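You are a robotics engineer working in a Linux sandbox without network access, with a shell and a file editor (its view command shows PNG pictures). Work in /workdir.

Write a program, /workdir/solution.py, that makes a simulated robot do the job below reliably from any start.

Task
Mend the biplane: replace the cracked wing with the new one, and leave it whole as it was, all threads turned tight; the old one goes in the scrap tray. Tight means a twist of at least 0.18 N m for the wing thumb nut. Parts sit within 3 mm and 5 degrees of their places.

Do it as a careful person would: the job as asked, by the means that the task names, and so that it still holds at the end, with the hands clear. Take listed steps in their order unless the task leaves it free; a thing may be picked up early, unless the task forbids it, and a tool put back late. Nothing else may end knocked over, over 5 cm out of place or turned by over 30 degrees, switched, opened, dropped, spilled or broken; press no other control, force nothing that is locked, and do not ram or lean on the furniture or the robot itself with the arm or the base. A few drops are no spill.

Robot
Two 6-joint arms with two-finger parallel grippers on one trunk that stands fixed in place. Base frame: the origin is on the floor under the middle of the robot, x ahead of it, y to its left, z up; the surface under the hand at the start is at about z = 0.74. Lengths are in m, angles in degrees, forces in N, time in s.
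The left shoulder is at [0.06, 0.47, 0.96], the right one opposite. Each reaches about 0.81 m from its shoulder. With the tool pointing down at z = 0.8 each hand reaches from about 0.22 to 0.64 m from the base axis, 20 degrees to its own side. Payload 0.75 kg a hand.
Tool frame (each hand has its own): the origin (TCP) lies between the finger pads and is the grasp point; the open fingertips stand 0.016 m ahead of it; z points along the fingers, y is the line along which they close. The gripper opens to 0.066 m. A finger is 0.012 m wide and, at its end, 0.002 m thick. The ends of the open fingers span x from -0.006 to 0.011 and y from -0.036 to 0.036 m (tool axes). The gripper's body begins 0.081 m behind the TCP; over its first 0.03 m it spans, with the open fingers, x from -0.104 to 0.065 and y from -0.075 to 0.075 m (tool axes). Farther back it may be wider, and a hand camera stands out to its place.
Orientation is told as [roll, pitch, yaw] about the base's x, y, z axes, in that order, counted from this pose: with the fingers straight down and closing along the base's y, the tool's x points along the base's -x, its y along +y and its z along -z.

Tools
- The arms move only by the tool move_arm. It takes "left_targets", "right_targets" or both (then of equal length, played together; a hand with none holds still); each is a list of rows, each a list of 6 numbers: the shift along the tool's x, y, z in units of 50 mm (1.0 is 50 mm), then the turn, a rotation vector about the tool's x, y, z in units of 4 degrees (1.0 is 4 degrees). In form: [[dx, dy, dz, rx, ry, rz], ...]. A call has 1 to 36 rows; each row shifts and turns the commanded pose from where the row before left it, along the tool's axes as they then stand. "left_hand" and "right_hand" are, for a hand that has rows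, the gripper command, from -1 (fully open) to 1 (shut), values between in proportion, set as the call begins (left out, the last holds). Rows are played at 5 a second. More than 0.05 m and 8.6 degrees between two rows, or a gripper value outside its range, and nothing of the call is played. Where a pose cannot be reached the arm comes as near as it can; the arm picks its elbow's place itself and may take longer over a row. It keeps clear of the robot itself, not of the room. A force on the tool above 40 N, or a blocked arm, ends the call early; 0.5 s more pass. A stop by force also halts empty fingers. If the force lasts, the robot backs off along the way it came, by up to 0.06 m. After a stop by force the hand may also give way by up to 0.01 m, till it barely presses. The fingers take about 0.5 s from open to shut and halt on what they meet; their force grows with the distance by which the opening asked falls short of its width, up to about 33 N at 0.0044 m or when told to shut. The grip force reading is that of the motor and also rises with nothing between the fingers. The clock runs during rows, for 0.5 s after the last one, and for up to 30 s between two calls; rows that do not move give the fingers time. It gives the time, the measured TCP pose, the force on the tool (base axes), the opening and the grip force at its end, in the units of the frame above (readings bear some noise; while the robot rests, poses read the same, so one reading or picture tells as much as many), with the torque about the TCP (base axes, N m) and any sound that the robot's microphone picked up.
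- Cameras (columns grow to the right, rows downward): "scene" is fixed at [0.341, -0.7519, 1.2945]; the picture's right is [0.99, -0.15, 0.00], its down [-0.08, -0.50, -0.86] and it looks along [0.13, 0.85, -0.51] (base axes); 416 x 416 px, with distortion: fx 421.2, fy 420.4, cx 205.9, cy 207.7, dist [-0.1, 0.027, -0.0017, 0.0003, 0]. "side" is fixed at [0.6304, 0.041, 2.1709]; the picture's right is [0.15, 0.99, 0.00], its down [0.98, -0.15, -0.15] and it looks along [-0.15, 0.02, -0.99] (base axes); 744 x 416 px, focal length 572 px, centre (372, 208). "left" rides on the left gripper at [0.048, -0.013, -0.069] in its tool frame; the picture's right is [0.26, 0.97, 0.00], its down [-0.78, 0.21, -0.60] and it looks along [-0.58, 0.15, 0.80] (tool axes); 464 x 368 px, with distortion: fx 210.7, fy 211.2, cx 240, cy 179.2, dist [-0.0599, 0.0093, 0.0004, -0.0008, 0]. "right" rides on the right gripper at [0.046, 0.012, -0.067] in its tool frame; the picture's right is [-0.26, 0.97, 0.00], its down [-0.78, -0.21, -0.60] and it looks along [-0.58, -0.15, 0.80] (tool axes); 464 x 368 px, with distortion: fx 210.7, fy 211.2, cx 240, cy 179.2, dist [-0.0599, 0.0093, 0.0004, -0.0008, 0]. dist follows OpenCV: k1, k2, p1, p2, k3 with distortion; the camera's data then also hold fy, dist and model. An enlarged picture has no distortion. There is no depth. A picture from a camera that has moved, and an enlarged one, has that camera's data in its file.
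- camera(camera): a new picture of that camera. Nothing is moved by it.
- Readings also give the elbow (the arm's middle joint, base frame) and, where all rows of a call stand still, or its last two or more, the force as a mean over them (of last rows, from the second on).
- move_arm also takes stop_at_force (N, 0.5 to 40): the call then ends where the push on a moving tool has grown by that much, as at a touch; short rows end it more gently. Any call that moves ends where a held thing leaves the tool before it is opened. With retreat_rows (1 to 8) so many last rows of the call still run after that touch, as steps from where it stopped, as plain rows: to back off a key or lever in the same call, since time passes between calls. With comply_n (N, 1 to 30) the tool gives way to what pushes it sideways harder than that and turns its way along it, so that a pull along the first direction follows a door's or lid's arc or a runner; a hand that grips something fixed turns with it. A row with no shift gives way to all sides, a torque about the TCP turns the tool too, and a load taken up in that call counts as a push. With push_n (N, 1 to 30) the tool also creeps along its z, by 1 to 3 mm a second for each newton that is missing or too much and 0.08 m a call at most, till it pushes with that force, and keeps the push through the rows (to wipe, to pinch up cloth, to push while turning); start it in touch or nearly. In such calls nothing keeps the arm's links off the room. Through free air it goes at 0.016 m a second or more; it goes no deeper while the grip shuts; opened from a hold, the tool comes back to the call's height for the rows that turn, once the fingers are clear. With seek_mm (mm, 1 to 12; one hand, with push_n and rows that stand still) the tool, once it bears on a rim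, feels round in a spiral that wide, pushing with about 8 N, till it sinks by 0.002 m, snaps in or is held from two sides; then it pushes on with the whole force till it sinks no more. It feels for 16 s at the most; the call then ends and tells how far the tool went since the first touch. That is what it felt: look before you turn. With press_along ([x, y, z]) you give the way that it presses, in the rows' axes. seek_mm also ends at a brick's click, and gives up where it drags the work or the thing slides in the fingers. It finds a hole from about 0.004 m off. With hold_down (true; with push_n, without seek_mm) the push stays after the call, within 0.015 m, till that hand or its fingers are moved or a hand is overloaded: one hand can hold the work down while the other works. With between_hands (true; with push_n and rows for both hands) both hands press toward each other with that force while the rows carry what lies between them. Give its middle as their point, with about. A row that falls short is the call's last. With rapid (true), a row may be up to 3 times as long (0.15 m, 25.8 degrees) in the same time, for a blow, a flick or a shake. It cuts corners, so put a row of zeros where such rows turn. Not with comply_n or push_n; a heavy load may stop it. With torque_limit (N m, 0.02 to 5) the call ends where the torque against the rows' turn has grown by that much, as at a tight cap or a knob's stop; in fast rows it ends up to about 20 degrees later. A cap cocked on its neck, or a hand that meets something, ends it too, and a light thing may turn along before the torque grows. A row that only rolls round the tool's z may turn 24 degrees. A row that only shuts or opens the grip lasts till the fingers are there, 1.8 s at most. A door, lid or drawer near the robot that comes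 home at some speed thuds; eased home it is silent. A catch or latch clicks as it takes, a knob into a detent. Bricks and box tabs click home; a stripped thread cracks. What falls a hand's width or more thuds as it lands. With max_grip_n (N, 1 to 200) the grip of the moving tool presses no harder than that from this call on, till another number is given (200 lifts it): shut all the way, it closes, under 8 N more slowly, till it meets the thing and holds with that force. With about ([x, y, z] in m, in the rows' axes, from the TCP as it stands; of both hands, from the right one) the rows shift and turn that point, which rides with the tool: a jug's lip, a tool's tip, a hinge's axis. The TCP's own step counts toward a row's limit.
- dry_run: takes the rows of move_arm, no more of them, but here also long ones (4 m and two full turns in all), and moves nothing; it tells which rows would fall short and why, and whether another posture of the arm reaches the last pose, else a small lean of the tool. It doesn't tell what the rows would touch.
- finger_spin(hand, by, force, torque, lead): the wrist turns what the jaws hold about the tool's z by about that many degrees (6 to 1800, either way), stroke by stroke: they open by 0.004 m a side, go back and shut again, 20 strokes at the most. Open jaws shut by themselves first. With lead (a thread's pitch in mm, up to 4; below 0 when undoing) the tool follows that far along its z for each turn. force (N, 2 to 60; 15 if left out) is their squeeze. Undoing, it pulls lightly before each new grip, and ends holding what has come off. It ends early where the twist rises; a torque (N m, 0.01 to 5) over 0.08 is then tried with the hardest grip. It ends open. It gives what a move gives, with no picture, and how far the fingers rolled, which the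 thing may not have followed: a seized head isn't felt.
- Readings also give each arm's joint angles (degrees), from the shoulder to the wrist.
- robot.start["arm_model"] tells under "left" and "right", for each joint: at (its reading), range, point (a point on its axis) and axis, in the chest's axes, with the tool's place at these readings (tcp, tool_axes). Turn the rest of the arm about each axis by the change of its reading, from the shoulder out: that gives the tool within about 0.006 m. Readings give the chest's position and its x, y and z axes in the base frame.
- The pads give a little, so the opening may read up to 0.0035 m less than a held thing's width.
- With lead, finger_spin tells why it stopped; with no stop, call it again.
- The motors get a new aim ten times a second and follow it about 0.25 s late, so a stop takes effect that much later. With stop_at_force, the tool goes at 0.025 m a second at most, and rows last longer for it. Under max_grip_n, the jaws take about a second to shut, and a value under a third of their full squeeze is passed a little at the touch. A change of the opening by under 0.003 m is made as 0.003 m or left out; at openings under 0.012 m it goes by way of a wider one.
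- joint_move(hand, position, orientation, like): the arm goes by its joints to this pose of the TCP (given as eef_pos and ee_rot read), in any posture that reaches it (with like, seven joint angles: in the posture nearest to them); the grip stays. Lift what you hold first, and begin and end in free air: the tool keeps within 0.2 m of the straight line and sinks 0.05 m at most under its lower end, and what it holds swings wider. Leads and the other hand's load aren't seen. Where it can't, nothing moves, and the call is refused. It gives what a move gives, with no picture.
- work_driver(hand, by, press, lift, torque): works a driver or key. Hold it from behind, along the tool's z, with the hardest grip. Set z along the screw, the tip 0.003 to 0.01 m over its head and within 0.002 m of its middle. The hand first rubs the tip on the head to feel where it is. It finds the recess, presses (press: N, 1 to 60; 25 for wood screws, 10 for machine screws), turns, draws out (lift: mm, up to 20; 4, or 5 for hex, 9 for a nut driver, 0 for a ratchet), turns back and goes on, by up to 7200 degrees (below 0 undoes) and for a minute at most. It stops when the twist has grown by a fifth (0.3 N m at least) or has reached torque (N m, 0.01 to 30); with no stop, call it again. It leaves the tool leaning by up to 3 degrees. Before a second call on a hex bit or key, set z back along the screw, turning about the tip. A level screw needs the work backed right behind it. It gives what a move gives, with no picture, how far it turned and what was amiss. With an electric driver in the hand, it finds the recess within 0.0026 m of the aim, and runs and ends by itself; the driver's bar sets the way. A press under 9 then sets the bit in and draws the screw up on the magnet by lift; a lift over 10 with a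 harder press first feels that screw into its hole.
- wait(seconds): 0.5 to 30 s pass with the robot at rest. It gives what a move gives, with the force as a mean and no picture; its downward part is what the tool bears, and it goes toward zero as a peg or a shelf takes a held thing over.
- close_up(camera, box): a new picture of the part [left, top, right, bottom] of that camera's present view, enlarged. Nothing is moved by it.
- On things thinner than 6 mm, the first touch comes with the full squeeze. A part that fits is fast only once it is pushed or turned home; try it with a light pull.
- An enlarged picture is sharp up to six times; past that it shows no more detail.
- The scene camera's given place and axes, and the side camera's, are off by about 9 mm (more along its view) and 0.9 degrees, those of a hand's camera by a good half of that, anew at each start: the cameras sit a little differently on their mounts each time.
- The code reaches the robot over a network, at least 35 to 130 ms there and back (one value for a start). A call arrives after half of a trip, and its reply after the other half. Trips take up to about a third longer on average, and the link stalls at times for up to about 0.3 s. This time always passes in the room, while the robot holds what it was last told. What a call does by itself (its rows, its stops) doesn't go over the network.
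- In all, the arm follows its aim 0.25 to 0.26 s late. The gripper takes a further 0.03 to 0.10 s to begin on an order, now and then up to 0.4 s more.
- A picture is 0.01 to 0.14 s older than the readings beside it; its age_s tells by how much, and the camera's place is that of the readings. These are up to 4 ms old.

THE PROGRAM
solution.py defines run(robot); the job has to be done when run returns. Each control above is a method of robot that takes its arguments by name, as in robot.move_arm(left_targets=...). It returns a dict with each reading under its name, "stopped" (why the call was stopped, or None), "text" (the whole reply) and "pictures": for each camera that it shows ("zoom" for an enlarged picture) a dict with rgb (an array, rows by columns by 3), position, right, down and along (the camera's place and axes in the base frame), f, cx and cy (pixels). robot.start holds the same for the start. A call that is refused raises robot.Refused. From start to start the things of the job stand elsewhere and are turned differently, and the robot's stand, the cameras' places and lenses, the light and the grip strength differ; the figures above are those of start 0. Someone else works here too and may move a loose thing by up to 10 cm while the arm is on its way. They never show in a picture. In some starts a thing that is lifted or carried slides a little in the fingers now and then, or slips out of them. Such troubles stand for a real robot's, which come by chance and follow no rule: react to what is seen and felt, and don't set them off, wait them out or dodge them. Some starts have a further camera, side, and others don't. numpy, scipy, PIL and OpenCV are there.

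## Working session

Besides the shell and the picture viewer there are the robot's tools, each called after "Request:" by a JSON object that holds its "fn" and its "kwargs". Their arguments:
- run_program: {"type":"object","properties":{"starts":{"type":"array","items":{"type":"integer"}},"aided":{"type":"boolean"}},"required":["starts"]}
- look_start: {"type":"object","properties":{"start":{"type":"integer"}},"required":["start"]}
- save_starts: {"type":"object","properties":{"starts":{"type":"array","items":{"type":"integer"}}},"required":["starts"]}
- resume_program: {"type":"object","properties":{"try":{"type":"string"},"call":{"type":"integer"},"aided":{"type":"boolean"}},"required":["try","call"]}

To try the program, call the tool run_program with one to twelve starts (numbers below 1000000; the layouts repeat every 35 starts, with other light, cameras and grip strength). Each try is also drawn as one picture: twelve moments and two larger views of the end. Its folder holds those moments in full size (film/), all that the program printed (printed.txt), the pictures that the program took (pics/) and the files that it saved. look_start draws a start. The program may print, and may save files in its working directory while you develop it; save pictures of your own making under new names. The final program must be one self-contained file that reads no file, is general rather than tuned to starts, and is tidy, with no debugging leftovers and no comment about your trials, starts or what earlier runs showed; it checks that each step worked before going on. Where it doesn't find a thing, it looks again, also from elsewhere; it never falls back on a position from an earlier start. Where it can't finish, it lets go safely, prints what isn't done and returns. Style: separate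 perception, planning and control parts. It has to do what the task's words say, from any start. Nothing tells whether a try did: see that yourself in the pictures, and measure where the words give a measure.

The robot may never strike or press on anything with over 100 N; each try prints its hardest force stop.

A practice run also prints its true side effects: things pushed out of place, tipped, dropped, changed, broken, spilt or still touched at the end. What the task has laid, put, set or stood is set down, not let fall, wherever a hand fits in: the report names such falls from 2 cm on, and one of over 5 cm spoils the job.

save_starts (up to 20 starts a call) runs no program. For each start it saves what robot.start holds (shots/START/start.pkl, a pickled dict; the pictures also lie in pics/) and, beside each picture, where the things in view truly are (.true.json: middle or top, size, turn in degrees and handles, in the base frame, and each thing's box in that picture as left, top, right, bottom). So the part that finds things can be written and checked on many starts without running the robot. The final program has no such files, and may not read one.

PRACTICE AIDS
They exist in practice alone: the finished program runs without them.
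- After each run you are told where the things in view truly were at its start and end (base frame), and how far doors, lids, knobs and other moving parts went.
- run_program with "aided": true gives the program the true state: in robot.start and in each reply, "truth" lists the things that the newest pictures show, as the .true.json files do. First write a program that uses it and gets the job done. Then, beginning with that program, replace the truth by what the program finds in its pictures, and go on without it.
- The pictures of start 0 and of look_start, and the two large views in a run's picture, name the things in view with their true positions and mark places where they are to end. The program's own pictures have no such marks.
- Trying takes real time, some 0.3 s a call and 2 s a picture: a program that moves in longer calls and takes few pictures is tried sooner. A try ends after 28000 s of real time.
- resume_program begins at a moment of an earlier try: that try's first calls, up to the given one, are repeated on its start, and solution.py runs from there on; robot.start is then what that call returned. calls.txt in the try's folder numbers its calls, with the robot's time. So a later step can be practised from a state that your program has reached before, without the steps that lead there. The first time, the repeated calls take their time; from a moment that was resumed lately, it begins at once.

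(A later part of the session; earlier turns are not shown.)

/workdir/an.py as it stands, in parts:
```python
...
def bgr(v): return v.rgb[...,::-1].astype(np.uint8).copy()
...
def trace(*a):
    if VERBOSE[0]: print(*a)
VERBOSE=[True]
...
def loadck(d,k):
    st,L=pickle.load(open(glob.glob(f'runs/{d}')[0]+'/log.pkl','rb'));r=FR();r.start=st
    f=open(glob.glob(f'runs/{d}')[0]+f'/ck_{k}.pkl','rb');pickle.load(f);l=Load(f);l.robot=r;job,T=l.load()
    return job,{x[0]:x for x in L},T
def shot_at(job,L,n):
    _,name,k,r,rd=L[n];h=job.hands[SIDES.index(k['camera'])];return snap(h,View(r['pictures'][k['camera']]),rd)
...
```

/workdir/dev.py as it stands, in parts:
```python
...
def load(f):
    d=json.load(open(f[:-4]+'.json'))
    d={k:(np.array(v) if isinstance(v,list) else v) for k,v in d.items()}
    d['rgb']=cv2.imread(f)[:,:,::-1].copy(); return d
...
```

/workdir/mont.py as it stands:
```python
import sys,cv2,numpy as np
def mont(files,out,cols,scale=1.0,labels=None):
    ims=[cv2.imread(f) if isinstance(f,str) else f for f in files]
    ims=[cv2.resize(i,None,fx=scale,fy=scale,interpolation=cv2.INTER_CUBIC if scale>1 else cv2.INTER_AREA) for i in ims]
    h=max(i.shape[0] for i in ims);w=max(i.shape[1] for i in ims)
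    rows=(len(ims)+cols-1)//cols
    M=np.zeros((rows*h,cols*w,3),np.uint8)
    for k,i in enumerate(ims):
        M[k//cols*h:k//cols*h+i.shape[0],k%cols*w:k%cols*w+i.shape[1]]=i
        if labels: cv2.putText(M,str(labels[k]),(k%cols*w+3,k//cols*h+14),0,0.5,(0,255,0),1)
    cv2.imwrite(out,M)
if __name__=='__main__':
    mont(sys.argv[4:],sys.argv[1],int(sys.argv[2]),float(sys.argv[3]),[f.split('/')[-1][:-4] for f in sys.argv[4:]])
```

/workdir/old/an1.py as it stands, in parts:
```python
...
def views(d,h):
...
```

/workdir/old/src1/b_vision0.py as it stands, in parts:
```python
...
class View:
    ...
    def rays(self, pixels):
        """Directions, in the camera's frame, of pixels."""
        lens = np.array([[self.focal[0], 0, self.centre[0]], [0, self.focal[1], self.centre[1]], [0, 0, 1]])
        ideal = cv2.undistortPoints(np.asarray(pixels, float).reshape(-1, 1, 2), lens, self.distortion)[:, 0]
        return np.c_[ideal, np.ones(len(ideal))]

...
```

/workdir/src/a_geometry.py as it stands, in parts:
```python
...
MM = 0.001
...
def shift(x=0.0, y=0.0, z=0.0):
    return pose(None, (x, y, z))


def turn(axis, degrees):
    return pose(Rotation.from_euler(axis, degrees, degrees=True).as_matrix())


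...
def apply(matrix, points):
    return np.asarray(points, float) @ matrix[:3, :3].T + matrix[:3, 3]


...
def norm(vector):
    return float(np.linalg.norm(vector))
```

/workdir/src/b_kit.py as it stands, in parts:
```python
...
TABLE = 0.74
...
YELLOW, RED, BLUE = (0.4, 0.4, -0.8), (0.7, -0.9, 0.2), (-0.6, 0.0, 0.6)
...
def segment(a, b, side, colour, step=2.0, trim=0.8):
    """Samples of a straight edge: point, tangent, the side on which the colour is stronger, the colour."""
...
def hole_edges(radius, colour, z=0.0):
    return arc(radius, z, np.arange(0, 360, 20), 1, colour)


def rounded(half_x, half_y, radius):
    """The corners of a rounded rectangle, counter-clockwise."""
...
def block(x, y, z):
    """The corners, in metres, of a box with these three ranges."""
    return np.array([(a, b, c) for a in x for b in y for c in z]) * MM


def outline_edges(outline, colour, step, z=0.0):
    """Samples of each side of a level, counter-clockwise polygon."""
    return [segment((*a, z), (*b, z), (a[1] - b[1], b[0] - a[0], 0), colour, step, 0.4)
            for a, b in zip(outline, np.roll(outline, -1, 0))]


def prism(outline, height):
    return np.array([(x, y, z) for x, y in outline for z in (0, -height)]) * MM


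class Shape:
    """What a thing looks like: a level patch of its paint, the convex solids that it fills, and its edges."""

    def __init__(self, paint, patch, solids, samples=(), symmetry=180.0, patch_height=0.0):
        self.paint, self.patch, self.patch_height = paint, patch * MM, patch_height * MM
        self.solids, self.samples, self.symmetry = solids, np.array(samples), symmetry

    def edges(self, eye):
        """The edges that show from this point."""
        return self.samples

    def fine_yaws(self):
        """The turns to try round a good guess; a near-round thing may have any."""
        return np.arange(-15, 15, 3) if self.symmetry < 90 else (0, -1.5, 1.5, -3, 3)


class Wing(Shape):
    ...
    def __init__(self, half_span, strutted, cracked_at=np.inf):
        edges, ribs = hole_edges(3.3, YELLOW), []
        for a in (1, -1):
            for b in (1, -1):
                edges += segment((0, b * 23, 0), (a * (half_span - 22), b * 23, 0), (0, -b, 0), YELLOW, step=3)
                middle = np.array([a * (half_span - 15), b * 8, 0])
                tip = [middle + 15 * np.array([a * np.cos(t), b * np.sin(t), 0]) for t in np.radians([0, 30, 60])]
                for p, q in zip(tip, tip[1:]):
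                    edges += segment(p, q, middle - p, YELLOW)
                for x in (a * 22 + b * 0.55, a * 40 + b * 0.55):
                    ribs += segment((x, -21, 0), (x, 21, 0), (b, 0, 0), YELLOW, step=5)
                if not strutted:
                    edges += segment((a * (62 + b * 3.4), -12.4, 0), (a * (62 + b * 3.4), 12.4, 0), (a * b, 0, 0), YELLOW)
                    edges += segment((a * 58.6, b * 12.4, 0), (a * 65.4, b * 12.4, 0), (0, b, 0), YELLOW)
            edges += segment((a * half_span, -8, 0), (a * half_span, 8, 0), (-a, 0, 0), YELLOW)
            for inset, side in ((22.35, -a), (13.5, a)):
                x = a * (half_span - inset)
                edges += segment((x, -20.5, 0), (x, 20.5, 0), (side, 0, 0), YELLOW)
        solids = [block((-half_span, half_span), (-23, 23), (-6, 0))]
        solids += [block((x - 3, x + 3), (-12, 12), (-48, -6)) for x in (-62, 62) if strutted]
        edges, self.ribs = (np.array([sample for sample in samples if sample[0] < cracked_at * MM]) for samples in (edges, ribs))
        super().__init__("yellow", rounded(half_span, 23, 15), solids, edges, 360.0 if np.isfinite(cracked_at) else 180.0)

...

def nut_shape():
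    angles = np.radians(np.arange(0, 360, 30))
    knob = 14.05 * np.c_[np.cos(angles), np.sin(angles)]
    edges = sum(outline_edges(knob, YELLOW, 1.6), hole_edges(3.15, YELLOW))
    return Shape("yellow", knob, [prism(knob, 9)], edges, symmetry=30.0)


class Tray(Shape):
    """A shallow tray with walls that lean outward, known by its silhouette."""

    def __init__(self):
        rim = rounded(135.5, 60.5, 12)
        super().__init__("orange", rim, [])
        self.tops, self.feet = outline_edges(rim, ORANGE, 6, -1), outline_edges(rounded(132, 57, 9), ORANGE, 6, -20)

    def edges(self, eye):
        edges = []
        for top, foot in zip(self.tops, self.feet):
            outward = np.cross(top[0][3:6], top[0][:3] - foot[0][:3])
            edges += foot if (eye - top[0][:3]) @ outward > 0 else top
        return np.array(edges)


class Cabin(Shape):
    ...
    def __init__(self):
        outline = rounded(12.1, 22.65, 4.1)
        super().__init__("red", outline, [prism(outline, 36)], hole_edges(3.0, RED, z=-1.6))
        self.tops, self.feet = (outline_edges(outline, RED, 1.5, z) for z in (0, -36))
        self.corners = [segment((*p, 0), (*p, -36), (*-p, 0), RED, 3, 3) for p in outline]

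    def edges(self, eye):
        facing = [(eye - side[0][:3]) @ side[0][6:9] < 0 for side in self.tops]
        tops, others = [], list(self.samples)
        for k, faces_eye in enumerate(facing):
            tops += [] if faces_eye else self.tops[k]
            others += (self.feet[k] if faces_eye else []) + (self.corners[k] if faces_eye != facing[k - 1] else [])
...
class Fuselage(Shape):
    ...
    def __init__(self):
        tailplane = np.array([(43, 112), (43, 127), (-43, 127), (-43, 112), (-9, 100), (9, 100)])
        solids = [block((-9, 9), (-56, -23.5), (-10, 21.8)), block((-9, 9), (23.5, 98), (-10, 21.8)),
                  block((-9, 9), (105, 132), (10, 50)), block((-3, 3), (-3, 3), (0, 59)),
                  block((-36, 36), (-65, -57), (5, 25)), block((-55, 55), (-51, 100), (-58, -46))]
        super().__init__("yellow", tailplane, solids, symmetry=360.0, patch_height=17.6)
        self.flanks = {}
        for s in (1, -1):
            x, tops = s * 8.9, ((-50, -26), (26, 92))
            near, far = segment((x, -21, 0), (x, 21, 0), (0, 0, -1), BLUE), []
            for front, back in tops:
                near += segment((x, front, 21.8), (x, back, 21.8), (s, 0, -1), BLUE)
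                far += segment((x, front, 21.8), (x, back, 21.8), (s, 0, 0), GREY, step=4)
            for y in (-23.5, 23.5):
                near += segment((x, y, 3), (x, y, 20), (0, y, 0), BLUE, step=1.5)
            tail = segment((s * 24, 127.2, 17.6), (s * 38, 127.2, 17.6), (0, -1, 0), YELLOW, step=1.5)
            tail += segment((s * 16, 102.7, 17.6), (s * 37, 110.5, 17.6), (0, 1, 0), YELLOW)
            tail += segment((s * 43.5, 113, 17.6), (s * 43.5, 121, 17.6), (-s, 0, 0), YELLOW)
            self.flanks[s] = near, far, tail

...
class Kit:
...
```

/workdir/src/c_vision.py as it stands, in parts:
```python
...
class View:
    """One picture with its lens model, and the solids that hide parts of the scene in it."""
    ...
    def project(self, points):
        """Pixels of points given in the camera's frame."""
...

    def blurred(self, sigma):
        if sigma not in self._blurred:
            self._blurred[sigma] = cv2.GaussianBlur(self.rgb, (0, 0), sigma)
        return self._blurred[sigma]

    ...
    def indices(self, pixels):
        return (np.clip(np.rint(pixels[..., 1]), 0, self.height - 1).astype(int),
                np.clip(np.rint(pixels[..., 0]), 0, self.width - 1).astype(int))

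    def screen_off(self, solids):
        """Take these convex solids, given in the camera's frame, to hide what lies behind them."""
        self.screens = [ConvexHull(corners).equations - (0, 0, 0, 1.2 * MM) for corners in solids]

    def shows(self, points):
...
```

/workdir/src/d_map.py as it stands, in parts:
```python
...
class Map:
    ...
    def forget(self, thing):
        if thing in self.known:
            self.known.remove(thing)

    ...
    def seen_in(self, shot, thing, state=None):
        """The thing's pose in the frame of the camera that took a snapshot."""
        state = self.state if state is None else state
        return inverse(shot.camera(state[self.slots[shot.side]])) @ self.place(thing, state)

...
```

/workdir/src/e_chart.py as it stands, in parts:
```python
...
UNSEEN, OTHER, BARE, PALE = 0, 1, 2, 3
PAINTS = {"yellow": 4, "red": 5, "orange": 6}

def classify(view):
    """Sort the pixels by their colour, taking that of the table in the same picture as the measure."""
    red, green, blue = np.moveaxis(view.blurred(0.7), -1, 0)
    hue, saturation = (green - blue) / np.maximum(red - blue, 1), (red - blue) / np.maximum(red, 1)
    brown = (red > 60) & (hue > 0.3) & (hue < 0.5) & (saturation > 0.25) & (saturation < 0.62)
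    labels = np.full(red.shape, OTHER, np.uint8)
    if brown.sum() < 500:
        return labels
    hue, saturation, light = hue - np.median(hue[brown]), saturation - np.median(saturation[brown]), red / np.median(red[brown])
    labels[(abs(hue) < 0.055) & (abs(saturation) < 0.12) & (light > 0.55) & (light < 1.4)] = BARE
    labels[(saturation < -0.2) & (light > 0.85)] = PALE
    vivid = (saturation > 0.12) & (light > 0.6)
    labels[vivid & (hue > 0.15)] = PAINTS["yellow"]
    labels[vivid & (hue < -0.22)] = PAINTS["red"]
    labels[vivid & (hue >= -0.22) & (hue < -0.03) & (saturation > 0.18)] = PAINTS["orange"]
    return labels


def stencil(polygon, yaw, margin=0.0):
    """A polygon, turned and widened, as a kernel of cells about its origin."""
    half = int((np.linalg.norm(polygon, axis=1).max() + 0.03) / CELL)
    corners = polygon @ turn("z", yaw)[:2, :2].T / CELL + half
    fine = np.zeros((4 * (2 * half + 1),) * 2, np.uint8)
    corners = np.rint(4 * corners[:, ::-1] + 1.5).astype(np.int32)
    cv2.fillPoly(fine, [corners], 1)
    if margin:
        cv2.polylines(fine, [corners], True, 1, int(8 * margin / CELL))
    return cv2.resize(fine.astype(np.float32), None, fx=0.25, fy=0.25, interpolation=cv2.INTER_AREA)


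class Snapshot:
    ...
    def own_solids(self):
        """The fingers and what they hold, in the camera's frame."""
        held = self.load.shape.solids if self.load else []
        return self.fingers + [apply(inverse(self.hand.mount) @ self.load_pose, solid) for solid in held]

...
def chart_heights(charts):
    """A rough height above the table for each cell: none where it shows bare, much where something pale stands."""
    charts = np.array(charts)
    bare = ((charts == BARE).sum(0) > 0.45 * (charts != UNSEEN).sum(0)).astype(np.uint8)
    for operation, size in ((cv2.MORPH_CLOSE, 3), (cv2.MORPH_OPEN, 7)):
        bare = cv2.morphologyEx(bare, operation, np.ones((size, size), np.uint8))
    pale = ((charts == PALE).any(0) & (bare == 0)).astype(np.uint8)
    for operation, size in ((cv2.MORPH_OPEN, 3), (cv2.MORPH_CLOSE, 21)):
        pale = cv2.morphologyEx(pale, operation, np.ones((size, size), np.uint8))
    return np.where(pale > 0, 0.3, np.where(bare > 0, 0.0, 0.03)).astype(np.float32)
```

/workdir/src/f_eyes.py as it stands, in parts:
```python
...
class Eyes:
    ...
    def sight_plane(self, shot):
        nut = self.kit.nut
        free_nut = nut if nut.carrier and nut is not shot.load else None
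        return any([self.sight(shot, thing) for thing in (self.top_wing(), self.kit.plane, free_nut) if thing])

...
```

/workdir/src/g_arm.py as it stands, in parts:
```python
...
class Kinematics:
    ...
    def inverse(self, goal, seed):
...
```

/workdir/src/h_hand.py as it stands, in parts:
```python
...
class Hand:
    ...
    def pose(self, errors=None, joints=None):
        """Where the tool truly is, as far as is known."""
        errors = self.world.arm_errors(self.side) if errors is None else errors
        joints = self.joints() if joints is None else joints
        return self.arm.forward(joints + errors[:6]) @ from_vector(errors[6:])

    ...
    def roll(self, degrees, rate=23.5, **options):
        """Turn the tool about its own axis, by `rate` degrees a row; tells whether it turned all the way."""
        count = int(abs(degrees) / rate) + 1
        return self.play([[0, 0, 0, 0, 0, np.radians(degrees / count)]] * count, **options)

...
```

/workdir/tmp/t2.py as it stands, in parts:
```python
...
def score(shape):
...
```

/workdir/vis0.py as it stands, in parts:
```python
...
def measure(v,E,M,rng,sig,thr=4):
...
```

```bash
cd /workdir; grep -v -E " move | update " runs/037_start78/out.txt | cut -c1-900; cat > tmp/g.py <<'EOF'
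import pickle,cv2,numpy as np
o=pickle.load(open('runs/037_start78/geo.pkl','rb'))
ims=[cv2.resize(np.array(list(r['pictures'].values())[0]['rgb'],np.uint8)[...,::-1].copy(),(480,480)) for r in (o[0],o[1],o[3])]
cv2.imwrite('tmp/a.png',np.hstack(ims))
EOF
python3 tmp/g.py
```

```text
195 [np.float64(158.99271191682703), np.float64(107.31191712524515), np.float64(278.99271191682703), np.float64(227.31191712524515)] 3.08 times; it has an f, cx and cy of its own {'position': array([0.37, 0.57, 1.  ]), 'right': array([-0.59,  0.81, -0.  ]), 'down': array([0.64, 0.47, 0.61]), 'along': array([ 0.49,  0.36, -0.79]), 'f': 649.0, 'cx': 301.0, 'cy': 225.2, 'age_s': 0.129, 'rgb': (374, 464, 3)} ['stopped', 'text', '3.08 times; it has an f, cx and cy of its own', 'truth', 'pictures']
195 [0, 0, 150, 120] 2.70 times; it has an f, cx and cy of its own {'position': array([0.37, 0.57, 1.  ]), 'right': array([-0.59,  0.81, -0.  ]), 'down': array([0.64, 0.47, 0.61]), 'along': array([ 0.49,  0.36, -0.79]), 'f': 569.2, 'cx': 710.6, 'cy': 533.3, 'age_s': 0.122, 'rgb': (374, 464, 3)} ['stopped', 'text', '2.70 times; it has an f, cx and cy of its own', 'truth', 'pictures']
195 {'position': array([0.37, 0.57, 1.  ]), 'right': array([-0.59,  0.81, -0.  ]), 'down': array([0.64, 0.47, 0.61]), 'along': array([ 0.49,  0.36, -0.79]), 'f': 210.7, 'cx': 240.0, 'cy': 179.2, 'fy': 211.2, 'dist': array([-0.06,  0.01,  0.  , -0.  ,  0.  ]), 'model': 'radial', 'age_s': 0.125, 'rgb': (368, 464, 3)}
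206 servo 5 0 [-0.64 -0.53 -0.13] [-0.17 -0.18 -0.27]
209 load upper wing 171 0.95 [-0.33 -0.05  0.13  0.09  0.24 -0.05]
213 [[-175.  175.]
 [-104.   70.]
 [   2.  178.]
 [-175.  175.]
 [-105.  126.]
 [-175.  175.]]
```

View /workdir/tmp/a.png

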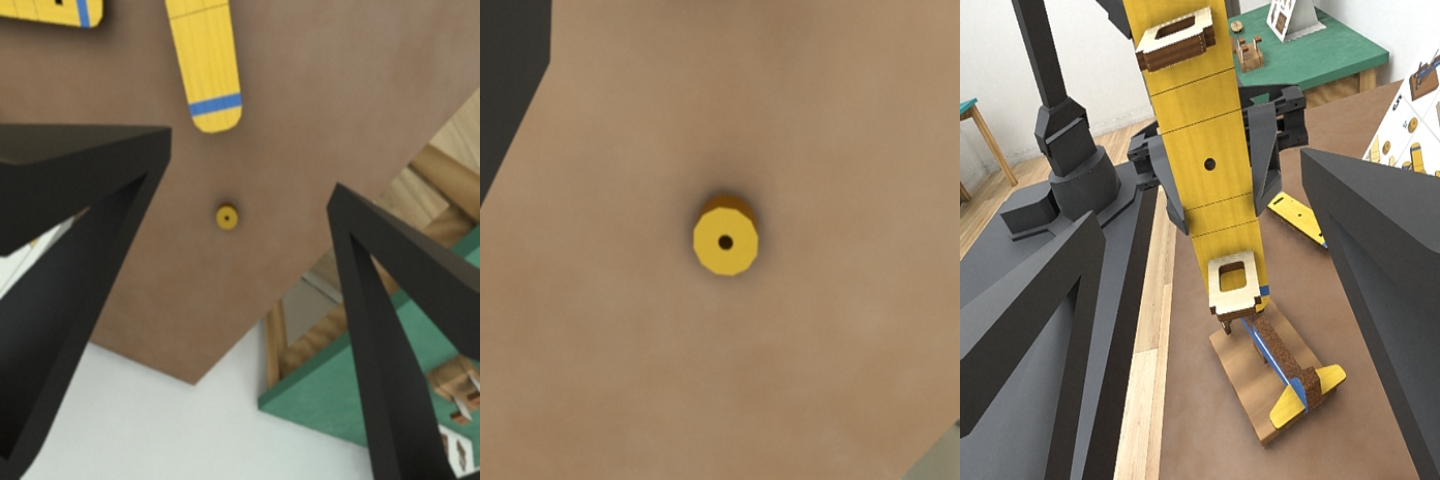

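```bash
cd /workdir/src; mv n_job.py q_job.py; mv m_scrap.py o_scrap.py; mv l_nut.py n_nut.py; mv k_work.py m_work.py; mv j_scout.py l_scout.py; mv i_plan.py j_plan.py; mv h_hand.py i_hand.py; mv g_arm.py h_arm.py; cd ..
cat > ed.py <<'EOF'
import glob
def path(p): return glob.glob(f'src/?_{p}.py')[0]
def sub(p,a,b,n=1):
    p=path(p);s=open(p).read()
    assert a in s,(p,a)
    open(p,'w').write(s.replace(a,b) if n==0 else s.replace(a,b,n))
def between(p,a,b,new):
    p=path(p);s=open(p).read();i=s.index(a);j=s.index(b,i) if b else len(s)
    open(p,'w').write(s[:i]+new+s[j:])
EOF
cat > tmp/e2.py <<'EOF'
import sys; sys.path.insert(0,'.')
from ed import *
sub('kit','''class Shape:
    """What a thing looks like: a level patch of its paint, the convex solids that it fills, and its edges."""
''','''def spots(points, normal, area):
    """Samples of a surface: the point, the outward normal, and the area that each stands for."""
    return [np.r_[np.array(point) * MM, normal, area * MM ** 2] for point in points]


def face_spots(outline, z, facing, step, hole=3.0):
    """Samples of a level face that looks up (1) or down (-1), with a hole in its middle."""
    xs, ys = (np.arange(-half + half / round(half / step) / 2, half, half / round(half / step)) for half in outline.max(0))
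    sides = ConvexHull(outline).equations
    points = [(x, y, z) for x in xs for y in ys if max(sides @ (x, y, 1)) < 0 and np.hypot(x, y) > hole]
    return spots(points, (0, 0, facing), (xs[1] - xs[0]) * (ys[1] - ys[0]))


def wall_spots(outline, top, bottom, step):
    """Samples of the walls of a prism."""
    samples = []
    for a, b in zip(outline, np.roll(outline, -1, 0)):
        length = norm(b - a)
        along, up = ((np.arange(count) + 0.5) / count for count in (int(length / step) + 1, int((top - bottom) / step) + 1))
        points = [(*(a + (b - a) * s), bottom + (top - bottom) * t) for s in along for t in up]
        samples += spots(points, np.r_[b[1] - a[1], a[0] - b[0], 0] / length, length * (top - bottom) / len(points))
    return samples


class Shape:
    """What a thing looks like: a level patch of its paint, the convex solids that it fills, and its edges.

    A part also has a `skin`: samples of its painted faces, and with areas below zero,
    of the unpainted marks that tell which way up it is.
    """

    skin = None
''')
sub('kit','''        solids += [block((x - 3, x + 3), (-12, 12), (-48, -6)) for x in (-62, 62) if strutted]
''','''        skin = face_spots(rounded(half_span, 23, 15), 0, 1, 5.5) + face_spots(rounded(half_span, 23, 15), -6, -1, 5.5)
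        for x in (-62, 62) * strutted:
            solids.append(np.vstack([block((x - 3, x + 3), (-15, 15), (-42, -6)), block((x - 3, x + 3), (-12, 12), (-48, -42))]))
            skin += spots([(x, y, z) for y in (-11, 11) for z in (-8, -14, -20)], (0, 0, -1), -80)
        self.skin = np.array(skin)
''')
between('kit','def nut_shape():','class Tray(Shape)','''class Nut(Shape):
    """A twelve-sided knob on a collar."""

    def __init__(self):
        angles = np.radians(np.arange(0, 360, 30))
        knob, collar = (radius * np.c_[np.cos(angles), np.sin(angles)] for radius in (14.05, 7.5))
        edges = sum(outline_edges(knob, YELLOW, 1.6), hole_edges(3.15, YELLOW))
        super().__init__("yellow", knob, [prism(knob, 8), prism(collar, 13)], edges, symmetry=30.0)
        skin = face_spots(knob, 0, 1, 2.5) + face_spots(knob, -8, -1, 2.5, hole=7.5) + face_spots(collar, -13, -1, 2.5)
        skin += wall_spots(knob, 0, -8, 3) + wall_spots(collar, -8, -13, 4)
        for z, facing in ((0, 1), (-13, -1)):
            skin += spots([(x, y, z) for x in (-1.2, 1.2) for y in (-1.2, 1.2)], (0, 0, facing), -15)
        self.skin = np.array(skin)


''')
sub('kit','nut_shape()','Nut()')
sub('kit','''        self.corners = [segment((*p, 0), (*p, -36), (*-p, 0), RED, 3, 3) for p in outline]
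''','''        self.corners = [segment((*p, 0), (*p, -36), (*-p, 0), RED, 3, 3) for p in outline]
        box = np.array([(12, 22), (-12, 22), (-12, -22), (12, -22)])
        skin = face_spots(box, 0, 1, 3.5) + face_spots(box, -36, -1, 3.5) + wall_spots(box, 0, -36, 4)
        for side in (1, -1):
            skin += spots([(12 * side, y, z) for y in (-14, -6, 6, 14) for z in (-9, -14)], (side, 0, 0), -100)
        self.skin = np.array(skin)
''')
sub('vision','''    def blurred(self, sigma):''','''    def rays(self):
        """For each pixel, the point that it shows at a depth of one metre."""
        pixels = np.dstack(np.meshgrid(np.arange(self.width), np.arange(self.height))).astype(float)
        points = cv2.undistortPoints((pixels - self.centre).reshape(-1, 1, 2) / self.focal, np.eye(3), self.distortion)
        return np.dstack([points.reshape(self.height, self.width, 2), np.ones((self.height, self.width))])

    def blurred(self, sigma):''')
EOF
python3 tmp/e2.py
cat > tmp/ev.py <<'EOF'
import sys; sys.path.insert(0,'.')
from an import *
def P(run):
    st,L=pickle.load(open(glob.glob(f'runs/{run}*')[0]+'/log.pkl','rb'));return {n:View(r['pictures'][k['camera']]) for n,name,k,r,rd in L if name=='camera'}
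def tones(view):
    red, green, blue = np.moveaxis(view.blurred(0.7), -1, 0)
    hue, saturation = (green - blue) / np.maximum(red - blue, 1), (red - blue) / np.maximum(red, 1)
    brown = (red > 60) & (hue > 0.3) & (hue < 0.5) & (saturation > 0.25) & (saturation < 0.62)
    print(np.median(hue[brown]),np.median(saturation[brown]),np.median(red[brown]))
    return hue - np.median(hue[brown]), saturation - np.median(saturation[brown]), red / np.median(red[brown])
if __name__=='__main__':
    import matplotlib
EOF
sed -i '/^if __name__/,$d' tmp/ev.py
cat > tmp/ev2.py <<'EOF'
exec(open('tmp/ev.py').read())
a=P('035_start78');b=P('034_start62');c=P('035_start69');d=P('027_start49');g=P('036_start78');print(list(d))
vs=[a[360],d[sorted(k for k in d if k>112)[0]],c[238],g[228],g[198],b[168]]
rows=[]
for v in vs:
    h,s,l=tones(v)
    f=lambda x,lo,hi:cv2.applyColorMap(np.clip((x-lo)/(hi-lo)*255,0,255).astype(np.uint8),cv2.COLORMAP_JET)
    rows.append(np.hstack([bgr(v),f(h,-.45,.55),f(s,-.4,.6)]))
cv2.imwrite('tmp/a.png',np.vstack(rows[:3]));cv2.imwrite('tmp/b.png',np.vstack(rows[3:]))
EOF
python3 tmp/ev2.py
```

```text
[5, 7, 9, 11, 13, 15, 17, 19, 21, 24, 28, 30, 32, 36, 38, 40, 50, 62, 70, 78, 86, 95, 105, 111, 117, 119, 121, 124, 126, 128, 131, 133, 135, 137, 139, 141, 143, 145, 147, 149, 153, 155, 157, 159, 161, 163, 165, 167, 171, 173, 175, 177, 181, 183, 185, 188, 190, 192, 194, 196, 198, 200, 202, 204, 206, 210, 212, 214, 216, 218, 220, 222, 224, 226, 228, 232]
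0.49011427 0.3200119 122.545
0.49258232 0.48467994 155.09727
0.4104222 0.49390733 109.78351
0.4945603 0.35844082 129.05554
0.48961756 0.3005894 124.71129
0.4577262 0.45577016 114.131775
```

View /workdir/tmp/a.png

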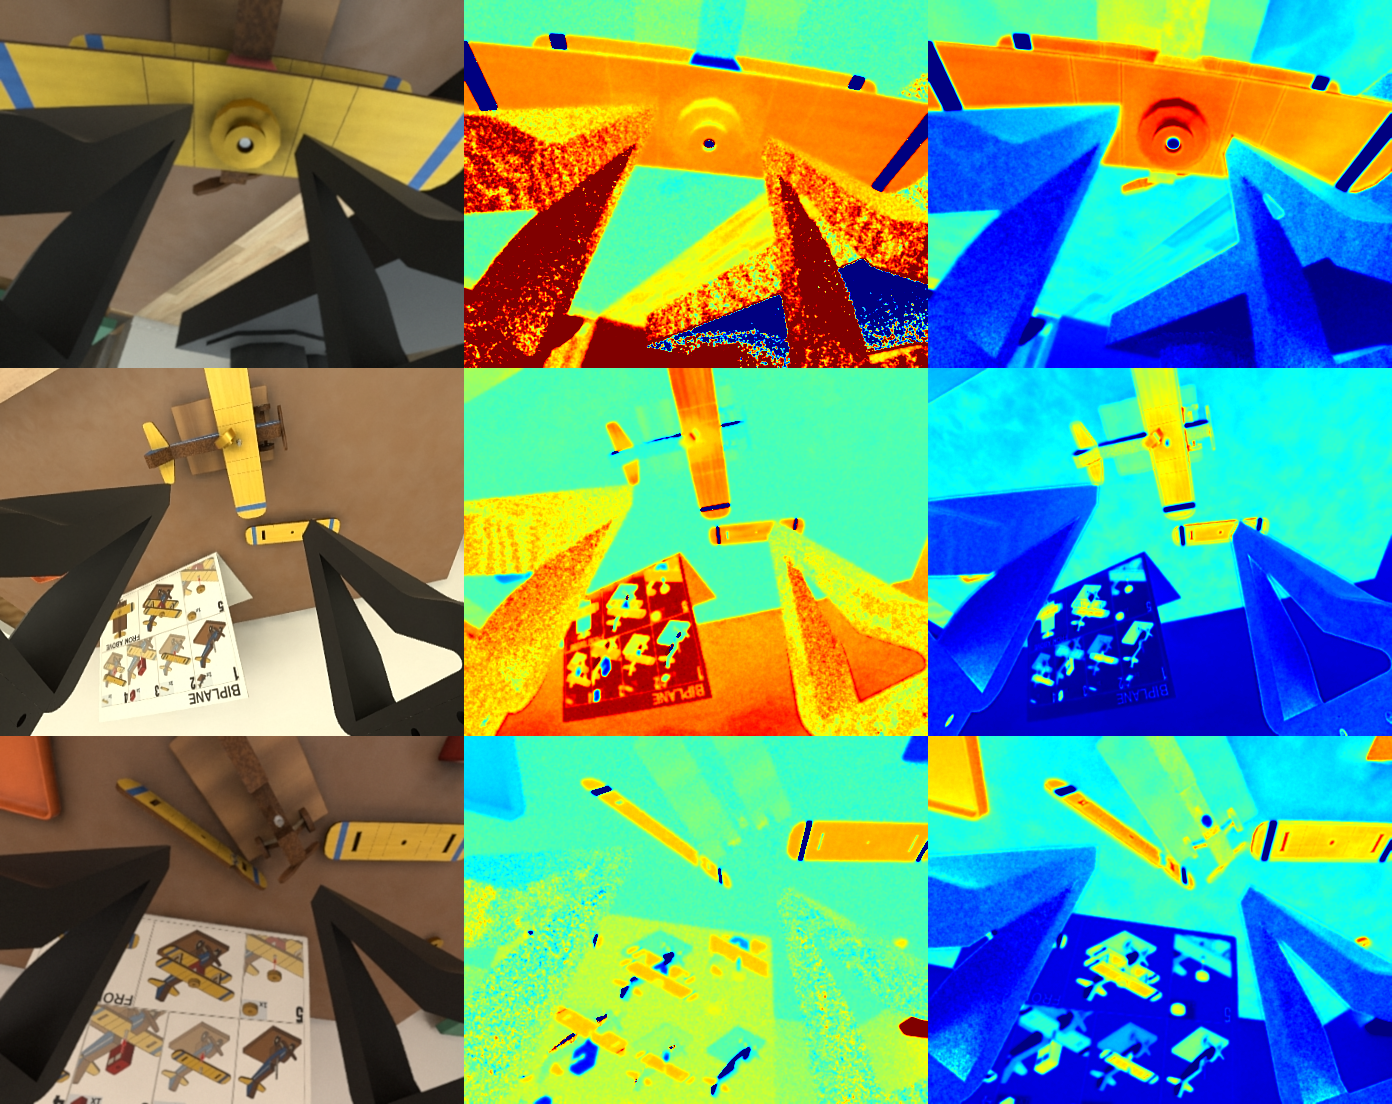

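```bash
cd /workdir; cat > tmp/e3.py <<'EOF'
import sys; sys.path.insert(0,'.')
from ed import *
between('chart','def classify(view):','def stencil','''def tones(view):
    """Each pixel's hue, saturation and lightness, taking those of the table in the same picture as the measure."""
    red, green, blue = np.moveaxis(view.blurred(0.7), -1, 0)
    hue, saturation = (green - blue) / np.maximum(red - blue, 1), (red - blue) / np.maximum(red, 1)
    brown = (red > 60) & (hue > 0.3) & (hue < 0.54) & (saturation > 0.25) & (saturation < 0.62)
    table = [np.median(tone[brown]) for tone in (hue, saturation, red)] if brown.sum() > 500 else (0.45, 0.42, 125.0)
    return hue - table[0], saturation - table[1], red / table[2]


def classify(view, darkest=0.6):
    """Sort the pixels by their colour."""
    hue, saturation, light = tones(view)
    labels = np.full(hue.shape, OTHER, np.uint8)
    labels[(abs(hue) < 0.055) & (abs(saturation) < 0.12) & (light > 0.55) & (light < 1.4)] = BARE
    labels[(saturation < -0.2) & (light > 0.85)] = PALE
    vivid = (saturation > 0.12) & (light > darkest)
    labels[vivid & (hue > np.clip(0.3 - 0.5 * saturation, 0.1, 0.15))] = PAINTS["yellow"]
    labels[vivid & (hue < -0.22)] = PAINTS["red"]
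    labels[vivid & (hue >= -0.22) & (hue < -0.03) & (saturation > 0.18)] = PAINTS["orange"]
    return labels


def morph(mask, operation, size):
    return cv2.morphologyEx(mask.astype(np.uint8), operation, np.ones((int(size),) * 2, np.uint8)) > 0


''')
between('chart','''    bare = ((charts == BARE)''','    return np.where(pale','''    bare = (charts == BARE).sum(0) > 0.45 * (charts != UNSEEN).sum(0)
    bare = morph(morph(bare, cv2.MORPH_CLOSE, 3), cv2.MORPH_OPEN, 7)
    pale = morph(morph((charts == PALE).any(0) & ~bare, cv2.MORPH_OPEN, 3), cv2.MORPH_CLOSE, 21)
''')
sub('chart','np.where(pale > 0, 0.3, np.where(bare > 0, 0.0, 0.03))','np.where(pale, 0.3, np.where(bare, 0.0, 0.03))')
sub('kit','''        solids = [block((-9, 9), (-56, -23.5), (-10, 21.8)), block((-9, 9), (23.5, 98), (-10, 21.8)),
                  block''','''        solids = [prism(tailplane, 5) + (0, 0, 17.6 * MM),
                  block((-9, 9), (-56, -23.5), (-10, 21.8)), block((-9, 9), (23.5, 98), (-10, 21.8)),
                  block''')
sub('vision','''    def screen_off(self, solids):''','''    def screen_off(self, solids, margin=1.2 * MM):''')
sub('vision','(0, 0, 0, 1.2 * MM)','(0, 0, 0, margin)')
sub('vision','''    def blurred(self, sigma):''','''    def covered_by(self, solids):
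        """Which pixels these solids cover, with some margin."""
        self.screen_off(solids, 3 * MM)
        covered = ~self.shows(self.rays()[1::3, 1::3])
        return cv2.resize(covered.astype(np.float32), (self.width, self.height)) > 0.1

    def blurred(self, sigma):''')
EOF
python3 tmp/e3.py
cat > src/g_fallen.py <<'EOF'
# =============================================================================
# Perception: a part that may lie any way up, by its paint in several snapshots
# =============================================================================

RESTING = Rotation.create_group("O").as_matrix()
HALO = 1.4


def paint_evidence(shot, part, world):
    """For each pixel: 1 for the part's paint that no known thing accounts for, -1 for no such paint, 0 if in doubt."""
    view, labels = shot.view, classify(shot.view, darkest=0.25)
    painted = labels == PAINTS[part.shape.paint]
    solids = {thing: [apply(world.seen_in(shot, thing), solid) for solid in thing.shape.solids] for thing in world.known}
    alike = view.covered_by([solids[thing][0] for thing in solids if thing.shape.paint == part.shape.paint])
    evidence = np.where(painted, ~alike, -1.0 * ~view.covered_by(sum(solids.values(), [])))
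    if isinstance(part.shape, Nut) and (alike & painted).sum() > 200:
        hue, saturation, _ = tones(view)
        brassy = saturation - hue > np.median((saturation - hue)[alike & painted]) + 0.06
        evidence[alike & painted] = np.where(morph(brassy & painted, cv2.MORPH_OPEN, 3), 1.0, -0.3)[alike & painted]
    paper = morph(morph(labels == PALE, cv2.MORPH_OPEN, 3), cv2.MORPH_CLOSE, 0.15 * view.focal[0])
    evidence[paper & painted | view.covered_by(shot.own_solids())] = 0.0
    return cv2.GaussianBlur(evidence.astype(np.float32), (0, 0), 0.7)


class Traces:
    """The traces of a part in some snapshots, and the search for the pose that they bear out."""

    def __init__(self, part, world, shots=()):
        self.part, self.world, self.skin, self.views = part, world, part.shape.skin, []
        self.random = np.random.default_rng(0)
        paint = self.skin[self.skin[:, 6] > 0]
        self.middle = np.average(paint[:, :3], 0, paint[:, 6])
        spread = np.var(paint[:, :3], 0)
        self.radii = np.sqrt(spread.sum() - spread)
        for shot in shots:
            self.add(shot)

    def add(self, shot):
        self.views.append((shot.view, shot.camera(), paint_evidence(shot, self.part, self.world)))

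    def sample(self, poses, views, skin, scale=1.0):
        """For each pose and each sample of the skin in each view: the area that it takes up, and the evidence there."""
        areas, values = [], []
        for view, camera, evidence in views:
            placed = (inverse(camera) @ poses).astype(np.float32)
            turned = placed[:, :3, :3].swapaxes(1, 2)
            points = (self.middle + scale * (skin[:, :3] - self.middle)).astype(np.float32) @ turned + placed[:, None, :3, 3]
            facing = np.maximum(-((skin[:, 3:6].astype(np.float32) @ turned) * points).sum(-1), 0.0)
            areas.append(facing * skin[:, 6] * scale ** 2 / np.maximum(points[..., 2], 0.03) ** 3)
            values.append(evidence[view.indices(view.project(points))])
        return np.hstack(areas), np.hstack(values)

    def scores(self, poses, views, stride=1):
        """The paint that each pose covers, less the bare ground that it covers and the paint just round it."""
        paint = self.skin[self.skin[:, 6] > 0][::stride]
        areas, values = self.sample(poses, views, self.skin[::stride])
        halo_areas, halo_values = self.sample(poses, views, paint[::2], HALO)
        beyond = 2 * (halo_areas * np.maximum(halo_values, 0)).sum(1) - (np.maximum(areas, 0) * np.maximum(values, 0)).sum(1)
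        sunk = np.maximum(TABLE - 4 * MM - (poses[:, 2, :3] @ paint[:, :3].T).min(1) - poses[:, 2, 3], 0.0)
        return stride * ((areas * values).sum(1) - 0.7 * beyond - abs(areas).sum(1) * sunk / 0.02)

    def match(self, place):
        """How much of the part's outline is borne out at a pose, from 0 to 1."""
        areas, values = self.sample(place[None], self.views, self.skin[self.skin[:, 6] > 0])
        return self.scores(place[None], self.views)[0] / ((areas * (0.3 + 0.7 * abs(values))).sum() + 1e-9)

    def seeds(self, count):
        """Poses, level or not, that put some point of the part on some patch of its paint."""
        points = []
        for view, camera, evidence in self.views:
            _, patches, sizes, _ = cv2.connectedComponentsWithStats(morph(evidence > 0.5, cv2.MORPH_OPEN, 2).astype(np.uint8))
            rays = view.rays()[patches > 0] @ camera[:3, :3].T
            if len(rays):
                chances = sizes[patches[patches > 0], cv2.CC_STAT_AREA] ** -0.5
                rays = self.random.choice(rays, count // len(self.views), p=chances / chances.sum())
                drops = camera[2, 3] - TABLE - 0.14 * self.random.random(len(rays)) ** 2
                points += list((camera[:3, 3] - rays * (drops / np.minimum(rays[:, 2], -0.05))[:, None])[rays[:, 2] < -0.35])
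        count = len(points)
        yaws = Rotation.from_rotvec(np.outer(self.random.uniform(-np.pi, np.pi, count), (0, 0, 1)))
        slants = Rotation.from_rotvec(self.random.normal(size=(count, 3)) * self.random.choice([0.0, 0.3], (count, 1)))
        poses = np.tile(np.eye(4), (count, 1, 1))
        poses[:, :3, :3] = (slants * yaws).as_matrix() @ self.random.choice(RESTING, count)
        anchors = (self.middle + self.random.choice(self.skin[:, :3], count)) / 2
        poses[:, :3, 3] = np.array(points) - np.einsum("nij,nj->ni", poses[:, :3, :3], anchors)
        return poses

    def climb(self, poses, views, steps, stride=1, budget=300):
        """Better the poses by chance steps of these sizes; gives each one's last pose and score."""
        poses, scores = poses.copy(), self.scores(poses, views, stride)
        tries = max(budget // len(poses), 4)
        for step in steps:
            moves = self.random.normal(size=(len(poses) * tries, 6)) * step * (self.random.random((len(poses) * tries, 6)) < 0.6)
            motions = np.tile(np.eye(4), (len(moves), 1, 1))
            motions[:, :3, :3] = Rotation.from_rotvec(moves[:, 3:] / self.radii).as_matrix()
            motions[:, :3, 3] = moves[:, :3] + self.middle - motions[:, :3, :3] @ self.middle
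            trials = (poses.repeat(tries, 0) @ motions).reshape(len(poses), tries, 4, 4)
            results = self.scores(trials.reshape(-1, 4, 4), views, stride).reshape(len(poses), tries)
            better = results.max(1) > scores
            poses[better], scores[better] = trials[better, results.argmax(1)[better]], results.max(1)[better]
        return poses, scores

    def guesses(self):
        """The likeliest poses of the part, each at another place."""
        if not any((evidence > 0.5).sum() > 20 for _, _, evidence in self.views):
            return []
        poses = self.seeds(8000)
        scores, size = self.scores(poses, self.views, 5), self.radii.max()
        for count, steps in ((150, [0.3 * size] * 5), (40, [0.15 * size] * 6), (12, np.geomspace(0.1 * size, MM, 10))):
            poses, scores = self.climb(poses[np.argsort(-scores)[:count]], self.views, steps, 3)
        found = []
        for place in poses[np.argsort(-scores)]:
            if all(norm(apply(place, self.middle) - apply(other, self.middle)) > 0.05 for other in found):
                found.append(place)
        return found

    def refine(self, place):
        """The best pose near a guess, whichever way up; each view has its say on that, as their errors differ."""
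        turns = [shift(*self.middle) @ pose(rotation) @ shift(*-self.middle) for rotation in RESTING]
        poses, scores = self.climb(place @ np.array(turns), self.views, np.geomspace(4 * MM, MM, 8), 3)
        best = self.climb(poses[np.argsort(-scores)[:4]], self.views, np.geomspace(2 * MM, 0.5 * MM, 8), budget=120)
        best = best[0][np.argmax(best[1])]
        poses = np.array([best, best @ shift(*self.middle) @ turn("y", 180) @ shift(*-self.middle)])
        poses = self.climb(poses, self.views, np.geomspace(1.5 * MM, 0.3 * MM, 8), budget=80)[0]
        votes = sum(self.climb(poses, [view], [0.7 * MM] * 4, budget=60)[1] for view in self.views)
        trace("refine", self.part.name, votes / votes.max(), [round(self.match(p), 2) for p in poses])  #DEV
        return poses[np.argmax(votes)]
EOF
cat > tmp/f1.py <<'EOF'
import sys,time; sys.path.insert(0,'.')
from an import *
def fresh(job):
    k=Kit()
    for a,b in zip(job.kit.things,k.things): a.shape=b.shape
def show(T,place,name='tmp/a.png'):
    ims=[]
    for v,cam,ev in T.views:
        e=np.dstack([ev<-.1,ev>.1,ev>.1]).astype(np.uint8)*np.array([90,255,255],np.uint8)
        im=bgr(v);P=inverse(cam)@place
        for s in T.part.shape.solids:
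            u=v.project(apply(P,s));h=cv2.convexHull((u*16).astype(np.int32))
            for x in (im,e): cv2.polylines(x,[h],True,(255,0,255),1,cv2.LINE_AA,4)
        u=v.project(apply(P,[(0,0,0),(0,0,.02)])).astype(int);cv2.line(im,tuple(u[0]),tuple(u[1]),(0,255,0),1)
        ims.append(cv2.resize(np.vstack([im,e]),(464,736)))
    cv2.imwrite(name,np.hstack(ims[:4]))
def desc(T,p): return (apply(p,T.middle)*1000).round(0),'z',p[:3,2].round(2),'x',p[:3,0].round(2),'match',round(T.match(p),2)
def case(run,ck,part,calls,name,put=()):
    job,L,Tr=loadck(run,ck);fresh(job);part=getattr(job.kit,part);part.carrier=None;job.world.forget(part)
    for h in job.hands: h.load=None
    shots=[shot_at(job,L,n) for n in calls]
    VERBOSE[0]=False
    for s in shots: job.eyes.sight_plane(s)
    VERBOSE[0]=True
    t=time.time();T=Traces(part,job.world,shots);t1=time.time();G=T.guesses();t2=time.time()
    for g in G: print('  guess',*desc(T,g))
    p=T.refine(G[0]);print(run,*desc(T,p),'times',round(t1-t,1),round(t2-t1,1),round(time.time()-t2,1));show(T,p,name)
if __name__=='__main__':
    case('034_start62',3,'upper_wing',[168,170],'tmp/a.png')
    case('035_start69',5,'old_wing',[212,236,238],'tmp/b.png')
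    case('035_start78',9,'nut',[331,334],'tmp/c.png')
    case('027_start49',2,'nut',[117,119,121],'tmp/d.png')
EOF
python3 tmp/f1.py
```

```text
  guess [358. -31. 827.] z [-0.64  0.01  0.77] x [0.68 0.46 0.57] match 0.58
  guess [385. -40. 768.] z [-0.18  0.2   0.96] x [-0.88 -0.47 -0.07] match 0.59
refine upper wing [1.  0.9] [np.float64(0.59), np.float64(0.55)]
034_start62 [358. -31. 828.] z [-0.65  0.05  0.76] x [0.69 0.46 0.56] match 0.59 times 0.5 1.0 0.5
  guess [478.  14. 771.] z [-0.95  0.31  0.02] x [0.31 0.94 0.14] match 0.68
  guess [463.  43. 830.] z [-0.82  0.25 -0.52] x [-0.4 -0.9  0.2] match 0.32
refine cracked wing [0.977 1.   ] [np.float64(0.72), np.float64(0.73)]
035_start69 [478.  14. 770.] z [-0.95  0.31  0.02] x [0.31 0.94 0.12] match 0.73 times 0.6 1.3 0.9
  guess [544. 543. 749.] z [-0.14  0.07 -0.99] x [ 0.02 -1.   -0.08] match 0.8
refine thumb nut [1.   0.96] [np.float64(0.94), np.float64(0.91)]
035_start78 [539. 543. 753.] z [ 0.62 -0.08 -0.78] x [-0.08  0.98 -0.17] match 0.94 times 0.4 0.7 0.3
  guess [457. 285. 866.] z [-0.16 -0.98  0.09] x [ 0.98 -0.14  0.15] match 0.38
  guess [382. 240. 855.] z [-0.39  0.81  0.43] x [ 0.09 -0.43  0.9 ] match 0.6
refine thumb nut [0.822 1.   ] [np.float64(0.44), np.float64(0.51)]
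027_start49 [461. 293. 871.] z [0.16 0.97 0.17] x [-0.39 -0.1   0.92] match 0.51 times 0.7 1.2 0.6
```

```bash
cd /workdir; python3 -c "
import cv2,numpy as np
a,d=cv2.imread('tmp/a.png'),cv2.imread('tmp/d.png');cv2.imwrite('tmp/a.png',np.hstack([a,d[:,:928]]))"; grep -E "FOUND|truth" runs/034_start62/out.txt | head -2
```

```text
170 FOUND upper wing [339.65 241.67 742.97] -122 17 truth [[0.358, -0.046, 0.81], -148.0, 154, [0.74, 0.88]]
176 FOUND upper wing [347.53 238.16 734.18] -130 20 truth [[0.358, -0.046, 0.81], -148.0, 154, [0.74, 0.88]]
```

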